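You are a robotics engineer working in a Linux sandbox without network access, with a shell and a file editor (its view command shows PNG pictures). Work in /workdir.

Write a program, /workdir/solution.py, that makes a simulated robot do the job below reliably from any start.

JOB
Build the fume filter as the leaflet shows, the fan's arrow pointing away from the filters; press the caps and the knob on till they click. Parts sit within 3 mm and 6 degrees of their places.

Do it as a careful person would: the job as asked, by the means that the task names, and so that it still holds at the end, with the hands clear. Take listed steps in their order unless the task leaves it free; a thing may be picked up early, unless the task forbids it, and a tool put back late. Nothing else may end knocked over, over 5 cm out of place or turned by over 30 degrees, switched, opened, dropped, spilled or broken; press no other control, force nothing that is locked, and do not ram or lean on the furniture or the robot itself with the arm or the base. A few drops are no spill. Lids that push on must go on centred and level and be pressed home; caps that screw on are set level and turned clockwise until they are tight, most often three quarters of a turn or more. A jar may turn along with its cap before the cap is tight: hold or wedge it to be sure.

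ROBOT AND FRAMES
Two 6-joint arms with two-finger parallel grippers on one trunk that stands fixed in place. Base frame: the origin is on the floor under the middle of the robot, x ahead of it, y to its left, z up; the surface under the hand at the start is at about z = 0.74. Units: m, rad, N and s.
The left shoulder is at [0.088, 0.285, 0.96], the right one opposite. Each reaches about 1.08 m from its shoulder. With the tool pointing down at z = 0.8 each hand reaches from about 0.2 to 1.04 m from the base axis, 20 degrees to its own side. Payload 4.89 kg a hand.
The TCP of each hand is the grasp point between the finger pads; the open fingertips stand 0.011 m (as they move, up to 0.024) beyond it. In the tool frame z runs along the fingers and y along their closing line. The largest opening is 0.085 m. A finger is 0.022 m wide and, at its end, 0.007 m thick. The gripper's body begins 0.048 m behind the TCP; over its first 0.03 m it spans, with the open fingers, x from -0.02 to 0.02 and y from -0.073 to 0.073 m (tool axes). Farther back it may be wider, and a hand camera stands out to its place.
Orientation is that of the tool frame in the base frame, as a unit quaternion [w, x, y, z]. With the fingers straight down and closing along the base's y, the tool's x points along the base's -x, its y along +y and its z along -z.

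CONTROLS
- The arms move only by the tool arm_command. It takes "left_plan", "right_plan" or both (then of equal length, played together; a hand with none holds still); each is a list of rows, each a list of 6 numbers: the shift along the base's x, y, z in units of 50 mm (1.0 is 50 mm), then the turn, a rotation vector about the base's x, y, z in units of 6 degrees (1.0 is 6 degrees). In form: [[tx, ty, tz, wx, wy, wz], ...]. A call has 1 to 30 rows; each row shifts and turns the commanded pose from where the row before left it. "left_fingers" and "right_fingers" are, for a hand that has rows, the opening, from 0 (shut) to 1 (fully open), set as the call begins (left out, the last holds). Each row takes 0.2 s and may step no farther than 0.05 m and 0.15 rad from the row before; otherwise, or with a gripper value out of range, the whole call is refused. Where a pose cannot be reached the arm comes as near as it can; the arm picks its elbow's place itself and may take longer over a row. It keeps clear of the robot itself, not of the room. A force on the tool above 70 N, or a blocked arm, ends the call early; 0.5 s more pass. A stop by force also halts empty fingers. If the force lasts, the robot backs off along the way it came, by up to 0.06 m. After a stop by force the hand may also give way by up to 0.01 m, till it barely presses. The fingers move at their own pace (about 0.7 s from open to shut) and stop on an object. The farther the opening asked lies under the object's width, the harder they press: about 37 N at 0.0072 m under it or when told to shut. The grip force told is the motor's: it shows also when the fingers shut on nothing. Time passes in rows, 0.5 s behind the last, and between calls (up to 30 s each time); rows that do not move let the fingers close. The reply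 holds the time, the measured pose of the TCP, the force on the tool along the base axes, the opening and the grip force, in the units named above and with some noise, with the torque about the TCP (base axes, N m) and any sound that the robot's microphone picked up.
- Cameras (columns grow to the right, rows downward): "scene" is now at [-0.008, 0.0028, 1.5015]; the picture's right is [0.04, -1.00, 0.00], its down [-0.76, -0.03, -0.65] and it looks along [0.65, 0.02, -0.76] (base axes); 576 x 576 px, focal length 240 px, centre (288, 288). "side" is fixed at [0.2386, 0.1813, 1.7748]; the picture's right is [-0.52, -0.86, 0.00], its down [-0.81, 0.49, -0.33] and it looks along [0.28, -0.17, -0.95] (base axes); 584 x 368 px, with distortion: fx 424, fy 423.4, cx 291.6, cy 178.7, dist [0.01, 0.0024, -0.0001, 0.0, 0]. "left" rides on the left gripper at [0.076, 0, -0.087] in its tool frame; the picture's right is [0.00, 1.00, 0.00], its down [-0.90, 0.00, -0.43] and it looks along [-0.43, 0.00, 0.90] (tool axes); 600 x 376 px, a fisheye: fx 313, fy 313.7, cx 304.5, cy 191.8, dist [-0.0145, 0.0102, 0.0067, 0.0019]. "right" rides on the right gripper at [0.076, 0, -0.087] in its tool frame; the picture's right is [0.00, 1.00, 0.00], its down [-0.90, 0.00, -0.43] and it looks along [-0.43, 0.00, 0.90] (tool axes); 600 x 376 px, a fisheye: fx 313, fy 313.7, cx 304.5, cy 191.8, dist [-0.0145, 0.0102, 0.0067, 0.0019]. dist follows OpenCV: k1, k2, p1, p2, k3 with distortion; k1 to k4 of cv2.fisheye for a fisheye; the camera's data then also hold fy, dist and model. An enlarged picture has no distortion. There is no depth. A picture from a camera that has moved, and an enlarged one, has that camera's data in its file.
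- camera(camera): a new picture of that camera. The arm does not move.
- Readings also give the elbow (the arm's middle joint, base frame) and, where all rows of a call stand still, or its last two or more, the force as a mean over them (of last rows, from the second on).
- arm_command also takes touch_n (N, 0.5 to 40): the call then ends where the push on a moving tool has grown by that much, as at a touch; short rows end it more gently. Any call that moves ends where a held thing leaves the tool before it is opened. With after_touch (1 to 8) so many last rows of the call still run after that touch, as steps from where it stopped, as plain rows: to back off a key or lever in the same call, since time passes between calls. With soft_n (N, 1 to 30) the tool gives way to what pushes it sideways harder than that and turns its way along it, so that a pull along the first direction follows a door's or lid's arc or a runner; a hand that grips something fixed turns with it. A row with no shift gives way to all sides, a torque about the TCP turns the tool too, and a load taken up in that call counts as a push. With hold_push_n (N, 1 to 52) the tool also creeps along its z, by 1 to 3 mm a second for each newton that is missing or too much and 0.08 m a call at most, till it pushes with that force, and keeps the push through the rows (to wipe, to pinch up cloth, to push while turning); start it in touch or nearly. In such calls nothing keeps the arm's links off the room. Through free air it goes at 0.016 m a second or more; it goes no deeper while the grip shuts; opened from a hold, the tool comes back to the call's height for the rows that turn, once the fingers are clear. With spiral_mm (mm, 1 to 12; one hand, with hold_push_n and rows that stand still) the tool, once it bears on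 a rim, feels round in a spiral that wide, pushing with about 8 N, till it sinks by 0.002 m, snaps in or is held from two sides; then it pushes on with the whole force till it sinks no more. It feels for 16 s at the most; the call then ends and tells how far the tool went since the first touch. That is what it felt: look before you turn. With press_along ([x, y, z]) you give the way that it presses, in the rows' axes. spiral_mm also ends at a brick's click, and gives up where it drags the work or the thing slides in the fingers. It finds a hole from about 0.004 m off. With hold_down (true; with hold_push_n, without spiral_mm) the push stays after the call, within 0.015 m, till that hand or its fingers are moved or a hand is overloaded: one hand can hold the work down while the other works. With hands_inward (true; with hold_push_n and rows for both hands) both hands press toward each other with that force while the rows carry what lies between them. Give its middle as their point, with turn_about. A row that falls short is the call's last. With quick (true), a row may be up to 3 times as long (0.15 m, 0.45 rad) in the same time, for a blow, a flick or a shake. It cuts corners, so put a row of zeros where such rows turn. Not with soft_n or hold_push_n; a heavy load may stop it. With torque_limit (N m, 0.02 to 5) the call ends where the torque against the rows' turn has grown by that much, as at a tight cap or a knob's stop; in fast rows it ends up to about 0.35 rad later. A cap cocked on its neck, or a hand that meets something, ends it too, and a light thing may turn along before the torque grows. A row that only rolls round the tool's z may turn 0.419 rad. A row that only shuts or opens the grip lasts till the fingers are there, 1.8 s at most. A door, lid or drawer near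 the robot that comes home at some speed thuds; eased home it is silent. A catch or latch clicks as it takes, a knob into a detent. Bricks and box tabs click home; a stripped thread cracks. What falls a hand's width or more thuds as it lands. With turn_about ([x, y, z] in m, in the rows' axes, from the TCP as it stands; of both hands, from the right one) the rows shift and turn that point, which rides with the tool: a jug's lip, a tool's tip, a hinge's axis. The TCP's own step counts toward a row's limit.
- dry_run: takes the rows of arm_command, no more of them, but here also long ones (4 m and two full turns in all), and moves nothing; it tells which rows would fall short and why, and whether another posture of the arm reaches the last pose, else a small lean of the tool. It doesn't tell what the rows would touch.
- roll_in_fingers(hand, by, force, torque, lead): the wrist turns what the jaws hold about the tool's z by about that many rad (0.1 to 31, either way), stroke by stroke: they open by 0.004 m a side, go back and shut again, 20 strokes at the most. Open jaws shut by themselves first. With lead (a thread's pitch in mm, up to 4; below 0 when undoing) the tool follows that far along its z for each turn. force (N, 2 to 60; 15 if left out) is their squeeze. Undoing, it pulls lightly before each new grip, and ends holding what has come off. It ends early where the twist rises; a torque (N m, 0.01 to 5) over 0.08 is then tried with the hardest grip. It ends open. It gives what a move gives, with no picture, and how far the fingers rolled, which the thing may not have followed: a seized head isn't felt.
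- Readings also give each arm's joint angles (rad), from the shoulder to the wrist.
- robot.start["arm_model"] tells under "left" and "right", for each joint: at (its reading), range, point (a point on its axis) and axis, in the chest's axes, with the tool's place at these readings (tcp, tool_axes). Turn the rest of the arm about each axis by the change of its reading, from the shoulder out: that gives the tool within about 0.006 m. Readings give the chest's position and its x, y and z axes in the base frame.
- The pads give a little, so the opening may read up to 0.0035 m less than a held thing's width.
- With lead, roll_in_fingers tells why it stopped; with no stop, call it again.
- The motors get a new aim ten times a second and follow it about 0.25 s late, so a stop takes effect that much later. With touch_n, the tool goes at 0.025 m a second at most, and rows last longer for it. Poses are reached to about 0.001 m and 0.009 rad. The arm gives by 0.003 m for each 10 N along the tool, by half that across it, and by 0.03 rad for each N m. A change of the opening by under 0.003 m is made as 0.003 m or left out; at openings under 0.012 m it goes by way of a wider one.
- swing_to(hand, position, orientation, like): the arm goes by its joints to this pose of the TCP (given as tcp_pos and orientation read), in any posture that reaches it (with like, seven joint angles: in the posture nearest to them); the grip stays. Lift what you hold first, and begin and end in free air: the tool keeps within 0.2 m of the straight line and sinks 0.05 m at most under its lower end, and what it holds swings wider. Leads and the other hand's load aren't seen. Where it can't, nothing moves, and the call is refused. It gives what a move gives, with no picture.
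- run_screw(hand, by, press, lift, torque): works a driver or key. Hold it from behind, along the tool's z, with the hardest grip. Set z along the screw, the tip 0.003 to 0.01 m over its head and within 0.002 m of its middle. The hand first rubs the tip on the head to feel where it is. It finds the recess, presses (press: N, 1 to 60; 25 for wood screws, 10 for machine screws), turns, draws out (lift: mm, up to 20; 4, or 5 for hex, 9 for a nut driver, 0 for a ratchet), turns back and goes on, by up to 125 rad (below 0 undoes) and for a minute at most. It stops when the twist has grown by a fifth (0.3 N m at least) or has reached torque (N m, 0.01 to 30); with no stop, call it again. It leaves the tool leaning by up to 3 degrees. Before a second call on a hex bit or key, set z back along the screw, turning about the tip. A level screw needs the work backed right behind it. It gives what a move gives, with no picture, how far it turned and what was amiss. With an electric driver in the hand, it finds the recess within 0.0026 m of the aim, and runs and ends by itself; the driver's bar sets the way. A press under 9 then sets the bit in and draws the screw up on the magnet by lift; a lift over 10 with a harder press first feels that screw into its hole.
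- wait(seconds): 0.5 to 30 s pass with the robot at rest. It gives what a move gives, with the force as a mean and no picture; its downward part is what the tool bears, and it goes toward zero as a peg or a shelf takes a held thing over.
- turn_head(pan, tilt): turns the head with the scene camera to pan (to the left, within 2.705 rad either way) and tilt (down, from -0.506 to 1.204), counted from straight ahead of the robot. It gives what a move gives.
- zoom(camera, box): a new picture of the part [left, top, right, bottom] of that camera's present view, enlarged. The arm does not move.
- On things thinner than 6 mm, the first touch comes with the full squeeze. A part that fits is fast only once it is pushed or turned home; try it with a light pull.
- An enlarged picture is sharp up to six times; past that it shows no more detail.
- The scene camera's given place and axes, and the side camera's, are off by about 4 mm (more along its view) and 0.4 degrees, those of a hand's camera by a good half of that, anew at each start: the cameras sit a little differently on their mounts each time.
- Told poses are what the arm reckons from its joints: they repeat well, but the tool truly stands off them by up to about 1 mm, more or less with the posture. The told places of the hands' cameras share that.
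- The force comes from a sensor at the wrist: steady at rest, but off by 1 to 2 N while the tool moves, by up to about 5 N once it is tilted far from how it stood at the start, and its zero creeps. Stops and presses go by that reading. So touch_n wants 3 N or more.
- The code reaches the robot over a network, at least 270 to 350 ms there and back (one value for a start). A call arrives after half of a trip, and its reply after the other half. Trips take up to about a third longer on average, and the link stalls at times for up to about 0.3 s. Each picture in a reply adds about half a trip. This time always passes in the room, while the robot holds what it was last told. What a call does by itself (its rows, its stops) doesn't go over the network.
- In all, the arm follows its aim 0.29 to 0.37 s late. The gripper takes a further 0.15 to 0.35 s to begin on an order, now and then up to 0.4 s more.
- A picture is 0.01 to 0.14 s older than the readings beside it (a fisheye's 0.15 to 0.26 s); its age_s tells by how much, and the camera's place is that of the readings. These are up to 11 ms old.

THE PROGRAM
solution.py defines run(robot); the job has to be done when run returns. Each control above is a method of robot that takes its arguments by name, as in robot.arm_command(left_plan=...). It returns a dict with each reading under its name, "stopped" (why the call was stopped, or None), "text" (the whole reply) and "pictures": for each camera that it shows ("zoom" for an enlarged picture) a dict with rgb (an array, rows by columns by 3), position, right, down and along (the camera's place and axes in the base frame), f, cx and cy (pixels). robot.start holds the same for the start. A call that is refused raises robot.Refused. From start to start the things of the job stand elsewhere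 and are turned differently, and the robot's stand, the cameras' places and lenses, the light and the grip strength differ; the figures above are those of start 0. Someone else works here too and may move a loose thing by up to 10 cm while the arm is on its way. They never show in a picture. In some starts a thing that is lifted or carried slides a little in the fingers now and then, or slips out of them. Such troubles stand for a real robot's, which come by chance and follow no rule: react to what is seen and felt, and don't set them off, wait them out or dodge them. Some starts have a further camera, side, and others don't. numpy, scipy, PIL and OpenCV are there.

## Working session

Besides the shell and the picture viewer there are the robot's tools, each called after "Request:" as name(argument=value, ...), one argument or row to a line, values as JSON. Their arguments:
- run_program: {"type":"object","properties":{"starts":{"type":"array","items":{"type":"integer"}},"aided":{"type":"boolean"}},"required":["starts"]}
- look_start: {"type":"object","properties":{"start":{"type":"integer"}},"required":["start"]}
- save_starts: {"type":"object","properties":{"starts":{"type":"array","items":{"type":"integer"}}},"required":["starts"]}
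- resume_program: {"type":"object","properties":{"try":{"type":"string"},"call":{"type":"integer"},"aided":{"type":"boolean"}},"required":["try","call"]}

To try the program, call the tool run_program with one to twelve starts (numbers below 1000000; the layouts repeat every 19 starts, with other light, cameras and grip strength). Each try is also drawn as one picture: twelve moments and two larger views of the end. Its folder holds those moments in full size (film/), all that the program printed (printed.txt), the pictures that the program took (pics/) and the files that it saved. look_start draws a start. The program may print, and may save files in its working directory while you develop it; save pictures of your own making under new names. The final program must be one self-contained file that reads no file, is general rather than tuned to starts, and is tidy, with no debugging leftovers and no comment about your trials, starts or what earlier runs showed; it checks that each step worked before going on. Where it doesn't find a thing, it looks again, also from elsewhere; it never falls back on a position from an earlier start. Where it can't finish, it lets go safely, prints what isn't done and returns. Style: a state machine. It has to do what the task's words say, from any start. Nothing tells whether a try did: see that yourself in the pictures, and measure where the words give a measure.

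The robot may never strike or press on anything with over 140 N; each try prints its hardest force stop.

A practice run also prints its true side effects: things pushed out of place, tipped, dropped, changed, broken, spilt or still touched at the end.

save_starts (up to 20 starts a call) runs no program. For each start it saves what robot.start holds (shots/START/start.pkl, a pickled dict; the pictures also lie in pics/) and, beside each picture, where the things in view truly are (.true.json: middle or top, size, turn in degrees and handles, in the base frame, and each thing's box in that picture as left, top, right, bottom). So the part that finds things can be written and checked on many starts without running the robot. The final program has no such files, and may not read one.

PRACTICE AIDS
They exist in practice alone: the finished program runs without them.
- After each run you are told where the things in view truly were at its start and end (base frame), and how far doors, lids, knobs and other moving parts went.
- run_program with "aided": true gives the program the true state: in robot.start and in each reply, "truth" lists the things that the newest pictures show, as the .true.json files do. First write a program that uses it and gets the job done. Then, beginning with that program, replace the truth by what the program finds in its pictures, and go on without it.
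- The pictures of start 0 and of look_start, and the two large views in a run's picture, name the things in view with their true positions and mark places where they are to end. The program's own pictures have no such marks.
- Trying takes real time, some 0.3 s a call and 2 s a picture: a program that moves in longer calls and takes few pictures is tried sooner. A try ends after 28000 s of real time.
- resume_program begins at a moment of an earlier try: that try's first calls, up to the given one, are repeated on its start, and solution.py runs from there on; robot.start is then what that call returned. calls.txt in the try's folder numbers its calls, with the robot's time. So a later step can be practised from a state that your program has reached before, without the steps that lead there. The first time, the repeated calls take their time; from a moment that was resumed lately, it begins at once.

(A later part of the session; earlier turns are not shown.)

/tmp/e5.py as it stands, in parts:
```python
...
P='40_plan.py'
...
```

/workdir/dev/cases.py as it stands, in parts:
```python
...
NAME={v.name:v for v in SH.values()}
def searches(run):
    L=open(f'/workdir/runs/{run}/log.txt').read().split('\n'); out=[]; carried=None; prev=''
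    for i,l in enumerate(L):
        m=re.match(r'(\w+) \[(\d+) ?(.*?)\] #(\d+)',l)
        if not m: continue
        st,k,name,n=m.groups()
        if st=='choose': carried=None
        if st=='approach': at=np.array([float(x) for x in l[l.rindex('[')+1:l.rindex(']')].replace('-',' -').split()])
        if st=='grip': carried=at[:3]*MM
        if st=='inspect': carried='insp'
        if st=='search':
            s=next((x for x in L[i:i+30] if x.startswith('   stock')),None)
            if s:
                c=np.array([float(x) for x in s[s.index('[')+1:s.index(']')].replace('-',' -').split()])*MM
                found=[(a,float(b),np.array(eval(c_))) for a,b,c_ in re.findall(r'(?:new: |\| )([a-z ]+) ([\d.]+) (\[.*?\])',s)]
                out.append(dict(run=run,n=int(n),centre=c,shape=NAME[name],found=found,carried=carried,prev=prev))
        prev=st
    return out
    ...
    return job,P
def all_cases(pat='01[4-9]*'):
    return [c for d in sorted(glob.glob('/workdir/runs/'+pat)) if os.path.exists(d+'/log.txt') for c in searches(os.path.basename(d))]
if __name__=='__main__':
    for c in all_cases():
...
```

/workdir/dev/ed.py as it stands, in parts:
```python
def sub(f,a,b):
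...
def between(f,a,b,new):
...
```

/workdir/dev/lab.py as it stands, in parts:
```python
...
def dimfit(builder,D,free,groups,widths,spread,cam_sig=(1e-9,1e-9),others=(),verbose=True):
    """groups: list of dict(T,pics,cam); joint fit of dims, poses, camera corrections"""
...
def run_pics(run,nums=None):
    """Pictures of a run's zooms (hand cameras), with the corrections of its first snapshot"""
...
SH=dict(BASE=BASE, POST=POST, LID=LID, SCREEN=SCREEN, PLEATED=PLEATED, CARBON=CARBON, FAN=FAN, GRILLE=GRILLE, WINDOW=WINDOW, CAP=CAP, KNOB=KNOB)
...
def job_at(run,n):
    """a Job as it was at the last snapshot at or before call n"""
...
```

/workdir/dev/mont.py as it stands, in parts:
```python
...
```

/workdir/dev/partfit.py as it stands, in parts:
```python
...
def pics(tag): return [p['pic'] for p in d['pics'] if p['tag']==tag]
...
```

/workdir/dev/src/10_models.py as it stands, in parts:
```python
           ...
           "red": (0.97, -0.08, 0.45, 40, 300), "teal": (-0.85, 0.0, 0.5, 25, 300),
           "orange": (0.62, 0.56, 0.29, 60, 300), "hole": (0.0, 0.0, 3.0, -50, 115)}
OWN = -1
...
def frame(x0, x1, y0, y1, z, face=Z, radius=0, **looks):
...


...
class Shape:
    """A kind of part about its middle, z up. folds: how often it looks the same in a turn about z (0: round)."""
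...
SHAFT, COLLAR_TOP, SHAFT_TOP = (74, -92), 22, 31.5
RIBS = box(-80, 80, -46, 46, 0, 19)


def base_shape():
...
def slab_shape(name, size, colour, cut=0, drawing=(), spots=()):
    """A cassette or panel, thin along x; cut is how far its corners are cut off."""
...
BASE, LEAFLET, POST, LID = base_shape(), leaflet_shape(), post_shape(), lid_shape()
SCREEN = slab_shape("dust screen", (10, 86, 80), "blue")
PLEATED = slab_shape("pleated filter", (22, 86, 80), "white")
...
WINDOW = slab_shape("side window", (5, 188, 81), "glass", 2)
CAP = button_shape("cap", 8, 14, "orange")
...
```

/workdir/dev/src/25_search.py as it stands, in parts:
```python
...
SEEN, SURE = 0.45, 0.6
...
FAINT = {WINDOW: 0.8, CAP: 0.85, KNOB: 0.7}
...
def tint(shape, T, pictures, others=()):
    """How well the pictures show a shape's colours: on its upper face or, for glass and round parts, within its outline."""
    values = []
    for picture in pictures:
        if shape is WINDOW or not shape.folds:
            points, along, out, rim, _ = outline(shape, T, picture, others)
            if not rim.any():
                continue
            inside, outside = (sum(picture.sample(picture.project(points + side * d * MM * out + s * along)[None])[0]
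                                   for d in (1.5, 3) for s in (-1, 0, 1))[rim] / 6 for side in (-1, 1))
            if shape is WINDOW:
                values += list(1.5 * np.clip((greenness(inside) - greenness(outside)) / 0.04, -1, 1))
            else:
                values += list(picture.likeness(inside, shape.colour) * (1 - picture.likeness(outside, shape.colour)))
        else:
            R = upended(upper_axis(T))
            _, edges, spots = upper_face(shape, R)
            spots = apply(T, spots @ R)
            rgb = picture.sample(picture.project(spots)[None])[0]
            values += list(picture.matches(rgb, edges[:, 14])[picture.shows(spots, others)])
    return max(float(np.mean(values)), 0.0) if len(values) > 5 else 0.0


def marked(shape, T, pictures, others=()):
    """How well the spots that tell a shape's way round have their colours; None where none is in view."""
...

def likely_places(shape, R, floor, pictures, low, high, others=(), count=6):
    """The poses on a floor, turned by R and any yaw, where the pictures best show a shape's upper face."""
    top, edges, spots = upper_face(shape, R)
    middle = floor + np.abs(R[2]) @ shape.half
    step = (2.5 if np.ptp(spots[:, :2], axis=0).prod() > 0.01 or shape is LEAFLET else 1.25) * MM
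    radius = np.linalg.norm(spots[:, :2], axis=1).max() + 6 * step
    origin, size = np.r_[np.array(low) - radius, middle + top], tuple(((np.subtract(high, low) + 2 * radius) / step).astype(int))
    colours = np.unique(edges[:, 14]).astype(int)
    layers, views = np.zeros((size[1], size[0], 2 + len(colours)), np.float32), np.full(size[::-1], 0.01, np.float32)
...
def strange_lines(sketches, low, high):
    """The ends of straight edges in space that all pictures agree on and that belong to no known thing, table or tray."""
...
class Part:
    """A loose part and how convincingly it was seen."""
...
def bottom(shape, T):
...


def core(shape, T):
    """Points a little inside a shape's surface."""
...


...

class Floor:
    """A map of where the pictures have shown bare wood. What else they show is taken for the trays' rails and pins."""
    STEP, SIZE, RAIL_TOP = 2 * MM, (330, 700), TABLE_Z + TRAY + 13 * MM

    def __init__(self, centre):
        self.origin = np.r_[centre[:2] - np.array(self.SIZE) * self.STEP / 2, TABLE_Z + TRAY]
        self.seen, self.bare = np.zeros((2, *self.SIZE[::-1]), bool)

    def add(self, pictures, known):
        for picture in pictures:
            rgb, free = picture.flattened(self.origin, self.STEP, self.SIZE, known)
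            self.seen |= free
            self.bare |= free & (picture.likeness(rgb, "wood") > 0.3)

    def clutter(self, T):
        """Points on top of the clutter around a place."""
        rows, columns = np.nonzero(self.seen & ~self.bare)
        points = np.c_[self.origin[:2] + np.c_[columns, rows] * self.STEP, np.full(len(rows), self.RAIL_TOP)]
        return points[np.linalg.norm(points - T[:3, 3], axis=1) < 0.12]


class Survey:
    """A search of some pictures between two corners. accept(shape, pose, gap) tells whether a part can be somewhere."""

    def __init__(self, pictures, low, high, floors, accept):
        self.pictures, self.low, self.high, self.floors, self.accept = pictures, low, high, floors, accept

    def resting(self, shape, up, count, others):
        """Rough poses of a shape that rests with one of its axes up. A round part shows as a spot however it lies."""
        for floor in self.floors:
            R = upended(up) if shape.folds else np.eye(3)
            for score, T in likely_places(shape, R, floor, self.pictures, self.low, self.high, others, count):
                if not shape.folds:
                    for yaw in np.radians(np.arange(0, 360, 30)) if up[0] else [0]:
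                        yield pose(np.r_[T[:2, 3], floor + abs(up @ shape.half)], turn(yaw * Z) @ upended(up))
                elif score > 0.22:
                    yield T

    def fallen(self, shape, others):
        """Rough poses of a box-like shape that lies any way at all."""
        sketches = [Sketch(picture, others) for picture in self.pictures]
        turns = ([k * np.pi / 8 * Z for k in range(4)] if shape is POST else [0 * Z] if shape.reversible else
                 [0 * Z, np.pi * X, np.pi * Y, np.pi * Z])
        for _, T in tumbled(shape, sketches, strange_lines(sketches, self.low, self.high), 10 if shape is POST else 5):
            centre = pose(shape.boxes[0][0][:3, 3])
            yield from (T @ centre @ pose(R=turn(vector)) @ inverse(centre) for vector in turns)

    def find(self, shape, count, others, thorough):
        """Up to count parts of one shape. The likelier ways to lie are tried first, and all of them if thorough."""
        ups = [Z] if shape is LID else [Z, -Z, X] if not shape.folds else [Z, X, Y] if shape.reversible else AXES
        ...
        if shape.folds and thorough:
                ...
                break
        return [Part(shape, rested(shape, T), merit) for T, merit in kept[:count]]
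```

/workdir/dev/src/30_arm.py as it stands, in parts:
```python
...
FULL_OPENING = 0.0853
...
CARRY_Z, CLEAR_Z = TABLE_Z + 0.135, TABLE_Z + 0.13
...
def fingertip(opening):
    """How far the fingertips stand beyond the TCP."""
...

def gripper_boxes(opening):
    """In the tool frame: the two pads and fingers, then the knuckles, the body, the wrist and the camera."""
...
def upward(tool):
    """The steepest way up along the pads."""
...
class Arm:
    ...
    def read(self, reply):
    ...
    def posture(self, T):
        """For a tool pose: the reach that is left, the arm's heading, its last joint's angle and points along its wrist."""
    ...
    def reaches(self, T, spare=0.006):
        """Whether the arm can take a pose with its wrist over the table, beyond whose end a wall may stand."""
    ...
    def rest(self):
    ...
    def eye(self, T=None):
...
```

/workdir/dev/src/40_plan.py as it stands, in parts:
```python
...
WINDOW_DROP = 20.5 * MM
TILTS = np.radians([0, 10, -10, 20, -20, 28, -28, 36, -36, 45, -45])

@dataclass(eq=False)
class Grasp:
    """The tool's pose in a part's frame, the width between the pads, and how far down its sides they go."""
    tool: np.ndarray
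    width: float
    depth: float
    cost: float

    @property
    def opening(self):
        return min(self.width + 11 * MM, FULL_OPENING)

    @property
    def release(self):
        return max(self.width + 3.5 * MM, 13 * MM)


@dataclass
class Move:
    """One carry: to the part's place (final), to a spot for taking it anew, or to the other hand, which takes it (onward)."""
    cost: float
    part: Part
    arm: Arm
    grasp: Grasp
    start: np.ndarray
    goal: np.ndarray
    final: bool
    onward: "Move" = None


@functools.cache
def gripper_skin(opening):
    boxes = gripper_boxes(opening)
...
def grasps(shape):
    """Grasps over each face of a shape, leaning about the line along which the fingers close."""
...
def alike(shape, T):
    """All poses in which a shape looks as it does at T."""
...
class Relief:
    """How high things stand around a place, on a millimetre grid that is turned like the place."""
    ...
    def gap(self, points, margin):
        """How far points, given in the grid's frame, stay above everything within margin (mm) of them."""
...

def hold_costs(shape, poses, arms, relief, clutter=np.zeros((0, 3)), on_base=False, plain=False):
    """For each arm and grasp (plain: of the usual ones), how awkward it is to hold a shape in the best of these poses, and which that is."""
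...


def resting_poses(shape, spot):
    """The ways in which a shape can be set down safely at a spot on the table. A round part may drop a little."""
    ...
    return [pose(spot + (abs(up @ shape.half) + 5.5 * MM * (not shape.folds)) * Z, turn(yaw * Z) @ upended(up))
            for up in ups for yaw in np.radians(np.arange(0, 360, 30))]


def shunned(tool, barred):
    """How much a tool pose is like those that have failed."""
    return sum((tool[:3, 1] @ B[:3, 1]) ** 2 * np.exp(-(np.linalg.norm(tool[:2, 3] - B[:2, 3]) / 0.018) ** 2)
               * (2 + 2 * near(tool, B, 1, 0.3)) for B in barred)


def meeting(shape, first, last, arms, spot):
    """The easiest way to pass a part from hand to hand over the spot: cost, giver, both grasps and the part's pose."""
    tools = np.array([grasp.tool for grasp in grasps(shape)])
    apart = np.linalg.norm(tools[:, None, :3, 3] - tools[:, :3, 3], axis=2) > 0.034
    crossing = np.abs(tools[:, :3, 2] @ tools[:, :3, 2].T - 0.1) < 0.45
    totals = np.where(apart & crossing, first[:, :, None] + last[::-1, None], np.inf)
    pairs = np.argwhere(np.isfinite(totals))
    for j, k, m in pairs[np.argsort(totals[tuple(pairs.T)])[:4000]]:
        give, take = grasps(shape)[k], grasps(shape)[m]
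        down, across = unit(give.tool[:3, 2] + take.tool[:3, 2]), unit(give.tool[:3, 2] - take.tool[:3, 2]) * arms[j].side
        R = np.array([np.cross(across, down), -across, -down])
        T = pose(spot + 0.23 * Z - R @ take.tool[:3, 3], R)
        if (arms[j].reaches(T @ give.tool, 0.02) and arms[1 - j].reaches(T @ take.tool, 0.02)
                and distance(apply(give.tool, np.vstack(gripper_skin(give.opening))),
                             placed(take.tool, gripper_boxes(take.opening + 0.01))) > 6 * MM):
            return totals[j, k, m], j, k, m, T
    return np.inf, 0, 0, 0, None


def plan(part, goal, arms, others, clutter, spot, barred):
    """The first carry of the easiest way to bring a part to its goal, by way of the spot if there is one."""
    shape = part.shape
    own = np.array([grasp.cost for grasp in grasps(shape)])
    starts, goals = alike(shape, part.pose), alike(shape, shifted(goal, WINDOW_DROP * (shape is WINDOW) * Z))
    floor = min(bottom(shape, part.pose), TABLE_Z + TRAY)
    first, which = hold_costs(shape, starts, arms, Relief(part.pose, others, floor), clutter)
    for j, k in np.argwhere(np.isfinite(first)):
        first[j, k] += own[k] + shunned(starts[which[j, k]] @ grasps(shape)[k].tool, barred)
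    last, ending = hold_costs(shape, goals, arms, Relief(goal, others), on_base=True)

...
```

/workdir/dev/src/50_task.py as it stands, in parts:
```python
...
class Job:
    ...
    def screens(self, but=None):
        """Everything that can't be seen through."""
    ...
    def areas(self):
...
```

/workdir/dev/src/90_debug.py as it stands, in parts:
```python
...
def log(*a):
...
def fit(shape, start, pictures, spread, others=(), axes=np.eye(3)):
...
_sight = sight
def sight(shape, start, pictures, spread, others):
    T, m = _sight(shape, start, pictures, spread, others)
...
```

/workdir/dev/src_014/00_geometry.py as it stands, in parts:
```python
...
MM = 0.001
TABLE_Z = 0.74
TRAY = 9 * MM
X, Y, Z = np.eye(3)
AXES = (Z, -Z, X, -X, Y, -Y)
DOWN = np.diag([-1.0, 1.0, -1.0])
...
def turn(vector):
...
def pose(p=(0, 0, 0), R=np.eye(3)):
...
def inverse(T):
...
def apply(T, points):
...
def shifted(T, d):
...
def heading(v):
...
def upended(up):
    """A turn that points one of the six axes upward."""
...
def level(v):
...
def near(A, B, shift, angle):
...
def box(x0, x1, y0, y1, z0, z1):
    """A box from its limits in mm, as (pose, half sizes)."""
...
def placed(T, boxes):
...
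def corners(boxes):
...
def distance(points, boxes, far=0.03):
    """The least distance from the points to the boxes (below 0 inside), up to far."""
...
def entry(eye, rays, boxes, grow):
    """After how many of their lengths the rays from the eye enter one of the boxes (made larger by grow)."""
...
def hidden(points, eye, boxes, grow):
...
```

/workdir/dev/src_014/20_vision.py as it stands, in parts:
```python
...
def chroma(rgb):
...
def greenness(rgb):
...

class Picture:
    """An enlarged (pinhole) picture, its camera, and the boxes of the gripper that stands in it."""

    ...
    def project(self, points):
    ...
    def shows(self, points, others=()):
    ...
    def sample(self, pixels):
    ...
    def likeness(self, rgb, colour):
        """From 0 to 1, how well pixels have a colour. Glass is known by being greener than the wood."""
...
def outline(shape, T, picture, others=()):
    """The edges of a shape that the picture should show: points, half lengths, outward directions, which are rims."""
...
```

```bash
cd /workdir && cat > dev/insp.py <<'EOF'
"""all inspect pictures that were followed by an approach: (run, call, shape, pose)"""
from cases import *
def inspections(pat='01[4-9]*'):
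    for d in sorted(glob.glob('/workdir/runs/'+pat)):
        if not os.path.exists(d+'/log.txt'): continue
        for l in open(d+'/log.txt'):
            m=re.match(r'approach \[(\d+) ?(.*?)\] #(\d+)',l)
            if m:
                at=np.array([float(x) for x in l[l.rindex('[')+1:l.rindex(']')].replace('-',' -').split()])
                yield os.path.basename(d),int(m.group(3)),NAME[m.group(2)],pose(at[:3]*MM,turn(np.radians(at[3:])))
if __name__=='__main__':
    rows={}
    for run,n,shape,T in inspections():
        if shape is CAP and len(rows.get(run,[]))<4:
            p=run_pics(run,[n])[0].get(n)
            if p is None: continue
            T,_=fit(shape,T,[p],(1,1,.5,.5,.5,1))
            pts,al,out,rim,_=outline(shape,T,p)
            for s in(-1,1):
                rgb=p.sample(p.project(pts+s*2*MM*out)[None])[0][rim]; rows.setdefault(run,[]).append(np.percentile(np.array(chroma(rgb)),[10,50,90],axis=1).T.ravel())
    for run,r in rows.items(): print(run,'in',np.mean(r[::2],0),'out',np.mean(r[1::2],0))
EOF
dev/py dev/insp.py
```

```text
Traceback (most recent call last):
  File "/workdir/dev/insp.py", line 20, in <module>
    rgb=p.sample(p.project(pts+s*2*MM*out)[None])[0][rim]; rows.setdefault(run,[]).append(np.percentile(np.array(chroma(rgb)),[10,50,90],axis=1).T.ravel())
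        ~~~~~~~~^^^^^^^^^^^^^^^^^^^^^^^^^^^^^^^^^
  File "/workdir/dev/src/20_vision.py", line 55, in sample
    return cv2.remap(self.rgb, pixels.astype(np.float32), None, cv2.INTER_LINEAR, borderMode=cv2.BORDER_REPLICATE)
           ~~~~~~~~~^^^^^^^^^^^^^^^^^^^^^^^^^^^^^^^^^^^^^^^^^^^^^^^^^^^^^^^^^^^^^^^^^^^^^^^^^^^^^^^^^^^^^^^^^^^^^^
cv2.error: OpenCV(4.12.0) /io/opencv/modules/imgproc/src/imgwarp.cpp:1703: error: (-215:Assertion failed) !_map1.empty() in function 'remap'
```

```bash
cd /workdir && sed -i 's/            for s in(-1,1):/            for s in(-1,1) if rim.any() else ():/' dev/insp.py && dev/py dev/insp.py
```

```text
014_start62 in [0.55 0.6  0.61 0.51 0.61 0.63] out [0.08 0.09 0.1  0.2  0.21 0.22]
014_start63 in [0.4  0.6  0.62 0.37 0.61 0.69] out [0.08 0.1  0.16 0.17 0.18 0.26]
014_start67 in [0.55 0.58 0.6  0.48 0.55 0.6 ] out [0.07 0.08 0.09 0.16 0.18 0.2 ]
016_start103 in [0.45 0.62 0.64 0.4  0.64 0.7 ] out [0.08 0.12 0.14 0.19 0.22 0.24]
016_start107 in [0.43 0.54 0.57 0.38 0.49 0.58] out [0.03 0.04 0.06 0.14 0.16 0.17]
016_start110 in [0.53 0.67 0.68 0.45 0.67 0.74] out [0.13 0.14 0.17 0.22 0.23 0.24]
```

```bash
cd /workdir && cat > dev/t2.py <<'EOF'
from lab import *
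import time
def mk(D): return Shape("tray",(D['a']*2,D['b']*2,9),"wood",[box(-D['a'],D['a'],-D['b'],D['b'],-4.5,4.5)],frame(-D['a'],D['a'],-D['b'],D['b'],4.5),2)
B=mk(dict(a=160,b=135)); groups=[]
for d in sorted(glob.glob('/workdir/runs/01[4-6]*')):
    run=os.path.basename(d); pics,snap=run_pics(run,range(1,45)); P=[pics[k] for k in sorted(pics)]; job=job_at(run,100); job.built=[]; job.loose=[Part(SH[s],T,m) for s,T,m,c in snap['loose']]; job.base=snap['base']
    out=[]; t=time.time()
    for area,Q in zip(job.areas(),(P[5:8],P[13:16])):
        L=likely_places(B,np.eye(3),TABLE_Z,Q,area[:2]-.12,area[:2]+.12,job.screens(),2)
        if not L: out.append(None); continue
        T,q=fit(B,L[0][1],Q,(4,4,.3,.05,.05,2),job.screens()); out.append(([round(s,2) for s,_ in L],((T[:3,3]-area)*1000).round().tolist(),round(np.degrees(heading(T[:3,0]))),round(q,2)))
        groups.append(dict(T=T,pics=Q,cam=Q[0].camera,others=job.screens()))
    print(run[4:],out,round(time.time()-t,1))
dimfit(mk,dict(a=160,b=135),['a','b'],groups[:12],[2,1,.6,.4],[.003,.003,.0003,.001,.001,.02])
EOF
dev/py dev/t2.py
```

```text
start60 [([np.float64(0.35), np.float64(0.26)], [-52.0, -24.0, 3.0], 0, 0.83), ([np.float64(0.31), np.float64(0.31)], [-93.0, 5.0, 3.0], 4, 0.43)] 2.5
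start62 [([np.float64(0.35), np.float64(0.26)], [-78.0, -11.0, 3.0], 0, 0.53), ([np.float64(0.36), np.float64(0.32)], [-101.0, -10.0, 4.0], -90, 0.33)] 2.3
start63 [([np.float64(0.34), np.float64(0.29)], [-116.0, 8.0, 4.0], 1, 0.4), ([np.float64(0.33), np.float64(0.3)], [-119.0, 10.0, 3.0], 3, 0.45)] 2.3
start64 [([np.float64(0.4), np.float64(0.27)], [-62.0, -12.0, 3.0], -3, 0.88), ([np.float64(0.34), np.float64(0.3)], [-102.0, 25.0, 3.0], -5, 0.49)] 2.4
start67 [([np.float64(0.34), np.float64(0.34)], [-73.0, -30.0, 3.0], 0, 0.52), ([np.float64(0.37), np.float64(0.29)], [-76.0, -16.0, 4.0], 1, 0.49)] 2.4
start73 [([np.float64(0.36), np.float64(0.33)], [-97.0, -93.0, 5.0], -90, 0.24), ([np.float64(0.35), np.float64(0.28)], [-2.0, 10.0, 3.0], 7, 0.9)] 2.6
start74 [([np.float64(0.35), np.float64(0.34)], [-61.0, -53.0, 3.0], 0, 0.55), ([np.float64(0.34), np.float64(0.31)], [-59.0, -6.0, 4.0], -1, 0.42)] 2.4
start75 [([np.float64(0.32), np.float64(0.28)], [-38.0, -32.0, 3.0], 0, 0.92), ([np.float64(0.34), np.float64(0.24)], [-111.0, 21.0, 5.0], -90, 0.27)] 2.4
start76 [([np.float64(0.37), np.float64(0.35)], [-91.0, -51.0, 4.0], 0, 0.24), ([np.float64(0.38), np.float64(0.32)], [-110.0, 38.0, 4.0], -89, 0.42)] 2.4
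start79 [([np.float64(0.36), np.float64(0.32)], [-95.0, -28.0, 4.0], 0, 0.5), ([np.float64(0.34), np.float64(0.3)], [-99.0, 4.0, 3.0], 4, 0.41)] 2.4
start83 [([np.float64(0.33), np.float64(0.29)], [-61.0, -8.0, 3.0], -3, 0.94), ([np.float64(0.38), np.float64(0.36)], [-34.0, 19.0, 3.0], -5, 0.91)] 2.3
start93 [([np.float64(0.37), np.float64(0.33)], [-83.0, -76.0, 4.0], -90, 0.41), ([np.float64(0.36), np.float64(0.3)], [-62.0, -6.0, 3.0], -1, 0.46)] 2.3
start103 [([np.float64(0.35), np.float64(0.29)], [-101.0, -34.0, 4.0], -90, 0.25), ([np.float64(0.34), np.float64(0.31)], [-103.0, 27.0, 4.0], -90, 0.24)] 2.3
start104 [([np.float64(0.37), np.float64(0.32)], [-21.0, -6.0, 3.0], -1, 0.88), ([np.float64(0.34), np.float64(0.3)], [-102.0, 52.0, 4.0], -94, 0.35)] 2.5
start107 [([np.float64(0.34), np.float64(0.31)], [-70.0, -33.0, 3.0], 0, 0.46), ([np.float64(0.39), np.float64(0.32)], [-97.0, 33.0, 5.0], -90, 0.3)] 2.4
start108 [([np.float64(0.36), np.float64(0.3)], [-117.0, 12.0, 4.0], 0, 0.52), ([np.float64(0.31), np.float64(0.3)], [-117.0, 30.0, 4.0], 0, 0.47)] 2.5
start109 [([np.float64(0.31), np.float64(0.29)], [41.0, 94.0, 5.0], -90, 0.33), ([np.float64(0.32), np.float64(0.27)], [-10.0, 10.0, 3.0], -5, 0.95)] 2.3
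start110 [([np.float64(0.44), np.float64(0.24)], [-94.0, -26.0, 4.0], 0, 0.73), ([np.float64(0.29), np.float64(0.23)], [-30.0, 23.0, 5.0], 88, 0.36)] 2.2
start97 [([np.float64(0.35), np.float64(0.29)], [-43.0, -23.0, 3.0], 0, 0.87), ([np.float64(0.32), np.float64(0.28)], [-91.0, 13.0, 4.0], -4, 0.42)] 2.1
start99 [([np.float64(0.36), np.float64(0.28)], [-94.0, -13.0, 3.0], 0, 0.93), ([np.float64(0.33), np.float64(0.31)], [-89.0, 5.0, 3.0], -1, 0.92)] 2.1
a=159.84(0.04) b=134.74(0.04) | median px 0.3
```

```bash
cd /workdir && cat > dev/t2.py <<'EOF'
from lab import *
import time
def mk(D): return Shape("tray",(D['a']*2,D['b']*2,9),"wood",[box(-D['a'],D['a'],-D['b'],D['b'],-4.5,4.5)],frame(-D['a'],D['a'],-D['b'],D['b'],4.5),2)
B=mk(dict(a=159.8,b=134.8)); groups=[]
for d in sorted(glob.glob('/workdir/runs/01[4-6]*')):
    run=os.path.basename(d); pics,snap=run_pics(run,range(1,45)); P=[pics[k] for k in sorted(pics)]; job=job_at(run,100); job.built=[]; job.loose=[Part(SH[s],T,m) for s,T,m,c in snap['loose']]; job.base=snap['base']
    out=[]; t=time.time()
    for area,Q in zip(job.areas(),(P[5:8],P[13:16])):
        F=sorted((fit(B,pose(area+[x,y,TRAY/2]),Q,(20,20,.1,.02,.02,4),job.screens()) for x in(-.08,-.03,.02) for y in(-.04,0,.04)),key=lambda f:-f[1]); T,q=F[0]
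        out.append((((T[:2,3]-area[:2])*1000).round().tolist(),round(np.degrees(heading(T[:3,0]))),round(q,2),sum(f[1]>q-.05 for f in F)))
    print(run[4:],out,round(time.time()-t,1))
EOF
dev/py dev/t2.py
```

```text
start60 [([-52.0, -24.0], 0, 0.77, 5), ([-37.0, 8.0], 4, 0.84, 3)] 2.2
start62 [([-30.0, -11.0], 0, 0.88, 3), ([-11.0, 16.0], 1, 0.86, 5)] 2.1
start63 [([-59.0, 8.0], 1, 0.82, 6), ([-60.0, 13.0], 3, 0.88, 3)] 1.8
start64 [([-62.0, -12.0], -3, 0.81, 6), ([-34.0, 19.0], -5, 0.84, 6)] 2.0
start67 [([-28.0, -30.0], 0, 0.72, 3), ([-14.0, -14.0], 1, 0.81, 3)] 2.2
start73 [([-24.0, -17.0], 0, 0.8, 5), ([-2.0, 9.0], 7, 0.83, 5)] 2.5
start74 [([-12.0, -53.0], 0, 0.76, 4), ([4.0, -7.0], -1, 0.8, 3)] 2.3
start75 [([-38.0, -32.0], 0, 0.78, 3), ([-16.0, -6.0], -7, 0.83, 4)] 2.2
start76 [([-45.0, -1.0], 0, 0.79, 6), ([-47.0, 14.0], 1, 0.83, 3)] 2.5
start79 [([-51.0, -28.0], 0, 0.77, 6), ([-38.0, 8.0], 4, 0.78, 3)] 2.5
start83 [([-61.0, -8.0], -3, 0.87, 6), ([-34.0, 19.0], -5, 0.82, 3)] 2.4
start93 [([-12.0, -50.0], 0, 0.88, 4), ([3.0, -8.0], -1, 0.79, 3)] 2.4
start103 [([-27.0, 15.0], 4, 0.77, 5), ([-20.0, 22.0], -3, 0.86, 4)] 2.2
start104 [([-21.0, -6.0], -1, 0.76, 3), ([-22.0, 21.0], -4, 0.78, 3)] 2.2
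start107 [([-22.0, -33.0], 0, 0.75, 2), ([-24.0, 8.0], 0, 0.89, 3)] 1.7
start108 [([-73.0, 12.0], 0, 0.7, 5), ([-65.0, 30.0], 0, 0.83, 3)] 1.6
start109 [([-24.0, -9.0], 0, 0.77, 4), ([-10.0, 10.0], -5, 0.9, 3)] 1.9
start110 [([-94.0, -25.0], 0, 0.7, 3), ([-77.0, -1.0], -2, 0.83, 5)] 1.9
start97 [([-43.0, -23.0], 0, 0.86, 6), ([-26.0, 9.0], -4, 0.84, 3)] 2.0
start99 [([-94.0, -13.0], 0, 0.8, 3), ([-89.0, 5.0], -1, 0.89, 1)] 1.9
```

```bash
cd /workdir && cp -r dev/src dev/src_016 && cat dev/ed.py && cat > dev/e1.py <<'EOF'
from ed import *
sub('10_models','"orange": (0.62, 0.56, 0.29, 60, 300)','"orange": (0.64, 0.65, 0.33, 60, 300)')
sub('10_models','''SCREEN = slab_shape(''','''BOARD = Shape("tray", (320, 270, 9), "wood", [box(-160, 160, -135, 135, -4.5, 4.5)], frame(-159.8, 159.8, -134.8, 134.8, 4.5), 2)
SCREEN = slab_shape(''')
sub('10_models','''RIBS = box(-80, 80, -46, 46, 0, 19)
''','''RIBS = box(-80, 80, -46, 46, 0, 19)
OVER_BASE = [box(-118, 118, -68, 68, 0, 300), box(-10, 100, -112, -68, 0, 300)]
''')
sub('20_vision','''class Picture:''','''def unlike_glass(rgb):
    """How far colours are from the pale blue-green with which a window veils what is behind it."""
    u, v = chroma(rgb)
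    return np.sqrt((u + 0.12) ** 2 + (v + 0.03) ** 2 + (0.15 * np.log((rgb.max(-1) + 10) / 180)) ** 2)


class Picture:''')
sub('25_search','''np.clip((greenness(inside) - greenness(outside)) / 0.04, -1, 1))''','''np.clip((unlike_glass(outside) - unlike_glass(inside)) / 0.04, -1, 1))''')
sub('25_search','''(1 - picture.likeness(outside, shape.colour)))''','''(1 - 0.5 * picture.likeness(outside, shape.colour)))''')
between('25_search','def sight(','def likely_places(','''def views_of(shape, T, pictures, others):
    """In how many of the pictures a shape would be in free view; a part of it counts in part."""
    points = corners(placed(T, [(B, 0.7 * half) for B, half in shape.boxes]))
    return sum(picture.shows(points, others).mean() for picture in pictures)


def sight(shape, start, pictures, spread, others):
    """Fits a shape near a pose; gives the pose and how convincing it is (SEEN and more for a part that is there)."""
    T, support = fit(shape, start, pictures, spread, others)
    spots = marked(shape, T, pictures, others)
    colours = min(tint(shape, T, pictures, others) / 0.8, 1) * (1 if spots is None else min(0.2 + spots, 1))
    shown = min(views_of(shape, T, pictures, others) / min(0.5 * len(pictures), 1.6), 1)
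    faint = 0.8 if shape is POST and abs(T[2, 2]) < 0.7 else FAINT.get(shape, 1)
    return T, support * colours * shown / faint


''')
between('25_search','class Survey:','    def fallen(','''class Survey:
    """A search of some pictures on floors, each a height and two corners; the first is the largest.

    accept(shape, pose, slack) tells whether a part can be somewhere.
    """

    def __init__(self, pictures, floors, accept):
        self.pictures, self.floors, self.accept = pictures, floors, accept

    def resting(self, shape, up, count, others):
        """Rough poses of a shape that rests with one of its axes up. A round part shows as a spot however it lies."""
        for floor, low, high in self.floors:
            R = upended(up) if shape.folds else np.eye(3)
            for score, T in likely_places(shape, R, floor, self.pictures, low, high, others, count):
                if not shape.folds:
                    for yaw in np.radians(np.arange(0, 360, 30)) if up[0] else [0]:
                        yield pose(np.r_[T[:2, 3], floor + abs(up @ shape.half)], turn(yaw * Z) @ upended(up))
                elif score > 0.22:
                    yield T

''')
sub('25_search','strange_lines(sketches, self.low, self.high)','strange_lines(sketches, *self.floors[0][1:])')
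between('25_search','    def find(self','        return [Part(shape, rested','''    def find(self, shape, count, others, thorough, least=SEEN):
        """Up to count parts of one shape. The likelier ways to lie are tried first, and all of them if thorough."""
        ups = [Z] if shape is LID else [Z, -Z, X] if not shape.folds else [Z, X, Y] if shape.reversible else AXES
        lean = 6 if thorough else 1
        ways = [(self.resting(shape, up, 14 if shape is WINDOW else count + 5, others),
                 (3, 3, 4, 5, 5, 4) if shape.folds else (3, 3, 2.5, lean, lean, 12 if up[0] else 0.1)) for up in ups]
        if shape.folds and thorough:
            ways.append((self.fallen(shape, others), (3, 3, 3, 6, 6, 6) if shape is POST else (2, 2, 2, 3, 3, 3)))
        sightings, kept, sure = [], [], 0.8 if thorough else SURE
        for starts, spread in ways:
            for start in starts:
                if self.accept(shape, start, 3 * MM) and not any(merit > sure and near(start, T, 0.012, np.pi) for T, merit in kept):
                    sightings.append(sight(shape, start, self.pictures, spread, others))
            kept = []
            for T, merit in sorted(sightings, key=lambda sighting: -sighting[1]):
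                if merit > least and self.accept(shape, T, 0) and all(distance(core(shape, T), placed(K, shape.boxes)) > 0 for K, _ in kept):
                    kept.append((T, merit))
            if sum(merit > sure for _, merit in kept) >= count:
                break
''')
sub('25_search','''class Floor:''','''def find_tray(pictures, area, others):
    """The boxes of the tray that lies near a point, if there is one."""
    starts = [pose(area + [x, y, TRAY / 2]) for x in (-0.11, -0.06, -0.01, 0.04) for y in (-0.04, 0, 0.04)]
    T, support = max((fit(BOARD, T, pictures, (20, 20, 0.1, 0.02, 0.02, 4), others) for T in starts), key=lambda found: found[1])
    return placed(pose(np.r_[T[:2, 3], TABLE_Z + TRAY / 2], T[:3, :3]), BOARD.boxes) * (support > 0.6)


class Floor:''')

# ---- planner
between('40_plan','@dataclass(eq=False)\nclass Grasp','@functools.cache\ndef gripper_skin','''@dataclass(eq=False)
class Grasp:
    """The tool's pose in a part's frame, the width between the pads (0: shut, to drag), and how far down its sides they go."""
    tool: np.ndarray
    width: float
    depth: float
    cost: float

    @property
    def opening(self):
        return min(self.width + 11 * MM, FULL_OPENING) if self.width else 0.0

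    @property
    def release(self):
        return max(self.width + 3.5 * MM, 13 * MM)


@dataclass
class Move:
    """One move of a part: to its place (final), to where it is easier to take, or to the other hand, which takes it (onward)."""
    cost: float
    part: Part
    arm: Arm
    grasp: Grasp
    start: np.ndarray
    goal: np.ndarray
    final: bool = False
    onward: "Move" = None


''')
between('40_plan','def hold_costs(','def resting_poses(','''def shunned(tool, barred):
    """How much a tool pose is like those that have failed."""
    return sum((tool[:3, 1] @ B[:3, 1]) ** 2 * np.exp(-(np.linalg.norm(tool[:2, 3] - B[:2, 3]) / 0.018) ** 2)
               * (2 + 2 * near(tool, B, 1, 0.3)) for B in barred)


def hold_costs(shape, poses, options, arms, relief, clutter=np.zeros((0, 3)), barred=(), on_base=False, limit=np.inf):
    """For each arm and grasp (whose own cost is below the limit), how awkward it is to hold a shape in the best of these poses, and which that is."""
    costs = np.full((len(poses), len(arms), len(options)), np.inf)
    screens = [(B, half) for B, half in relief.boxes if distance(poses[0][None, :3, 3] + 0.05 * Z, [(B, half)], 1) < 0.1]
    for (i, T), (k, grasp) in itertools.product(enumerate(poses), enumerate(options)):
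        if T[2, :3] @ grasp.tool[:3, 2] > -0.66 or grasp.cost > limit:
            continue
        tool, opening = T @ grasp.tool, grasp.release if on_base else grasp.opening
        fingers, body = (apply(relief.to_grid @ tool, points) for points in gripper_skin(opening))
        if relief.gap(fingers, 0) < 0.3 * MM or relief.gap(body, 3) < 3 * MM:
            continue
        tilt = np.arccos(min(-tool[2, 2], 1))
        cost = (tilt / 0.5) ** 2 + on_base * (tilt / 0.55) ** 4 + 0.7 * (relief.gap(fingers, 3) < 0) + 0.7 * (relief.gap(body, 10) < 8 * MM)
        x, y, z = apply(inverse(tool), clutter).T
        touched = (np.abs(x) < 13 * MM) & (np.abs(y) > grasp.width / 2 - 3 * MM) & (np.abs(y) < opening / 2 + 15 * MM) & (z < fingertip(grasp.width))
        cost += 0.5 * min(touched.sum(), 12) + shunned(tool, barred)
        cost += 1.5 * hidden(T[None, :3, 3] + 0.015 * Z, arms[0].eye(shifted(tool, 0.03 * Z))[:3, 3], screens, 0)[0]
        high = shifted(tool, (CARRY_Z + 0.005 - bottom(shape, T)) * Z)
        for j, (arm, other) in enumerate(zip(arms, arms[::-1])):
            _, _, roll, housing = arm.posture(tool)
            apart = np.linalg.norm(np.array([tool[:2, 3], housing[0, :2]]) - other.rest[:2, 3], axis=1).min()
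            if (apart > 0.26 and arm.reaches(tool) and relief.gap(apply(relief.to_grid, housing), 45) > 0.06
                    and arm.reaches(high if on_base else shifted(tool, 0.045 * upward(tool)))):
                stretch = min(np.exp(-arm.posture(high)[0] / 0.015), 2)
                costs[i, j, k] = cost + 0.08 * roll ** 2 + stretch + 3 * max(-arm.side * (tool[1, 3] - arm.middle), 0)
    return costs.min(0), costs.argmin(0)


''')
between('40_plan','''            for up in ups for yaw in np.radians(np.arange(0, 360, 30))]

''','def meeting(','''            for up in ups for yaw in np.radians(np.arange(0, 360, 30))]


''')
f='/workdir/dev/src/40_plan.py'; s=open(f).read(); s=s[:s.index('def plan(')]+'''def poking(point, R):
    """The tool pose, turned by R, in which the shut fingertips just touch a point from above."""
    tips = corners(gripper_boxes(0)[:2]) @ R.T
    return pose(point - tips[tips[:, 2] < tips[:, 2].min() + 2 * MM].mean(0), R)


def least(costs):
    index = np.unravel_index(costs.argmin(), costs.shape)
    return costs[index], *index


class Planner:
    """The ways to get a part that lies among other things to its goal or, if it has none yet, out of the way."""

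    def __init__(self, part, goal, arms, others, clutter, barred):
        self.part, self.goal, self.arms, self.others, self.clutter, self.barred = part, goal, arms, others, clutter, barred
        self.shape = shape = part.shape
        self.grasps, self.starts = grasps(shape), alike(shape, part.pose)
        self.own = np.array([grasp.cost for grasp in self.grasps])
        self.relief = Relief(part.pose, others, min(bottom(shape, part.pose), TABLE_Z + TRAY))
        first, self.which = hold_costs(shape, self.starts, self.grasps, arms, self.relief, clutter, barred)
        self.first, self.last = first + self.own, first + np.inf
        if goal is not None:
            goals = alike(shape, shifted(goal, WINDOW_DROP * (shape is WINDOW) * Z))
            self.last, self.ending = hold_costs(shape, goals, self.grasps, arms, Relief(goal, others), on_base=True)
        self.direct = self.move(*least(self.first + self.finishing(part.pose)))

    def finishing(self, T):
        """A part that has a top goes to the base only after it has been seen standing upright."""
        return self.last if self.shape.reversible or T[2, 2] > 0.9 else self.last + np.inf

    def move(self, cost, j, k, destination=None):
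        final = destination is None and np.isfinite(cost)
        return Move(cost, self.part, self.arms[j], self.grasps[k], self.starts[self.which[j, k]],
                    alike(self.shape, self.goal)[self.ending[j, k]] if final else destination, final)

    def staged(self, spot):
        """The first move of the easiest way, with stops at the spot or a change of hands over it."""
        shape, rests, relief = self.shape, resting_poses(self.shape, spot), Relief(pose(spot), self.others)
        holds = np.array([hold_costs(shape, [T], self.grasps, self.arms, relief, limit=1.6 + (shape.half.min() < 0.007))[0] for T in rests])
        by_rest = holds + (np.inf if self.goal is not None else np.array([2.0 * (T[2, 2] < 0.9) for T in rests])[:, None, None])
        for _ in range(3 * (self.goal is not None)):
            to_go = (holds + self.own + np.minimum([self.finishing(T) for T in rests], by_rest.min(0))).min((1, 2))
            by_rest = holds + 3 + to_go[:, None, None]
        cost, n, j, k = least(self.first + by_rest)
        moves = [self.direct, self.move(cost, j, k, rests[n])]
        if shape.reversible:
            cost, j, k, m, T = meeting(shape, self.first, self.last + self.own + 5, self.arms, spot)
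            if T is not None:
                moves.append(self.move(cost, j, k, T))
                moves[-1].onward = self.move(0, 1 - j, m)
        return min(moves, key=lambda move: move.cost)

    def dragged(self, spot):
        """A pull with the shut fingertips on top of the part, to where it has more room and is nearer to the spot."""
        shape, T = self.shape, self.part.pose
        points, low = core(shape, T), bottom(shape, T)
        rails = [(pose(point), np.array([MM, MM, 0.01])) for point in self.clutter[::3] - 0.01 * Z]
        walls = [(B, half) for B, half in self.others + rails if corners([(B, half)])[:, 2].max() > low + 3 * MM]

        def worth(way):
            room = [distance(points + share * way, walls) for share in (0, 0.25, 0.5, 0.75, 1)]
            return 5 * min(min(room) - room[0], 0) + room[-1] + 0.15 * way @ level(spot - T[:3, 3])

        way = max((turn(angle * Z) @ X * 0.04 for angle in np.radians(np.arange(0, 360, 20))), key=worth)
        top = T[:3, 3] + (1 - entry(T[:3, 3] + Z, -Z[None], self.part.boxes, 0)[0] - 2 * MM) * Z
        options = [Grasp(inverse(T) @ poking(top, turn(yaw * Z) @ turn(tilt * Y) @ DOWN), 0, 0.02, 0)
                   for yaw in np.radians(np.arange(0, 360, 30)) for tilt in TILTS]
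        cost, j, k = least(sum(hold_costs(shape, [K], options, self.arms, self.relief, barred=self.barred)[0] for K in (T, shifted(T, way))))
        return Move(cost, self.part, self.arms[j], options[k], T, shifted(T, way))
'''
open(f,'w').write(s)
EOF
dev/py dev/e1.py
```

```text
def sub(f,a,b):
    f='/workdir/dev/src/'+f if '/' not in f else f
    s=open(f).read(); assert s.count(a)==1,(f,a,s.count(a)); open(f,'w').write(s.replace(a,b))
def between(f,a,b,new):
    f='/workdir/dev/src/'+f if '/' not in f else f
    s=open(f).read(); assert s.count(a)==1,(f,a,s.count(a)); i=s.index(a); j=s.index(b,i+1) if b else len(s); open(f,'w').write(s[:i]+new+s[j:])Traceback (most recent call last):
  File "/workdir/dev/e1.py", line 2, in <module>
    sub('10_models','"orange": (0.62, 0.56, 0.29, 60, 300)','"orange": (0.64, 0.65, 0.33, 60, 300)')
    ~~~^^^^^^^^^^^^^^^^^^^^^^^^^^^^^^^^^^^^^^^^^^^^^^^^^^^^^^^^^^^^^^^^^^^^^^^^^^^^^^^^^^^^^^^^^^^^^
  File "/workdir/dev/ed.py", line 3, in sub
    s=open(f).read(); assert s.count(a)==1,(f,a,s.count(a)); open(f,'w').write(s.replace(a,b))
      ~~~~^^^
FileNotFoundError: [Errno 2] No such file or directory: '/workdir/dev/src/10_models'
```

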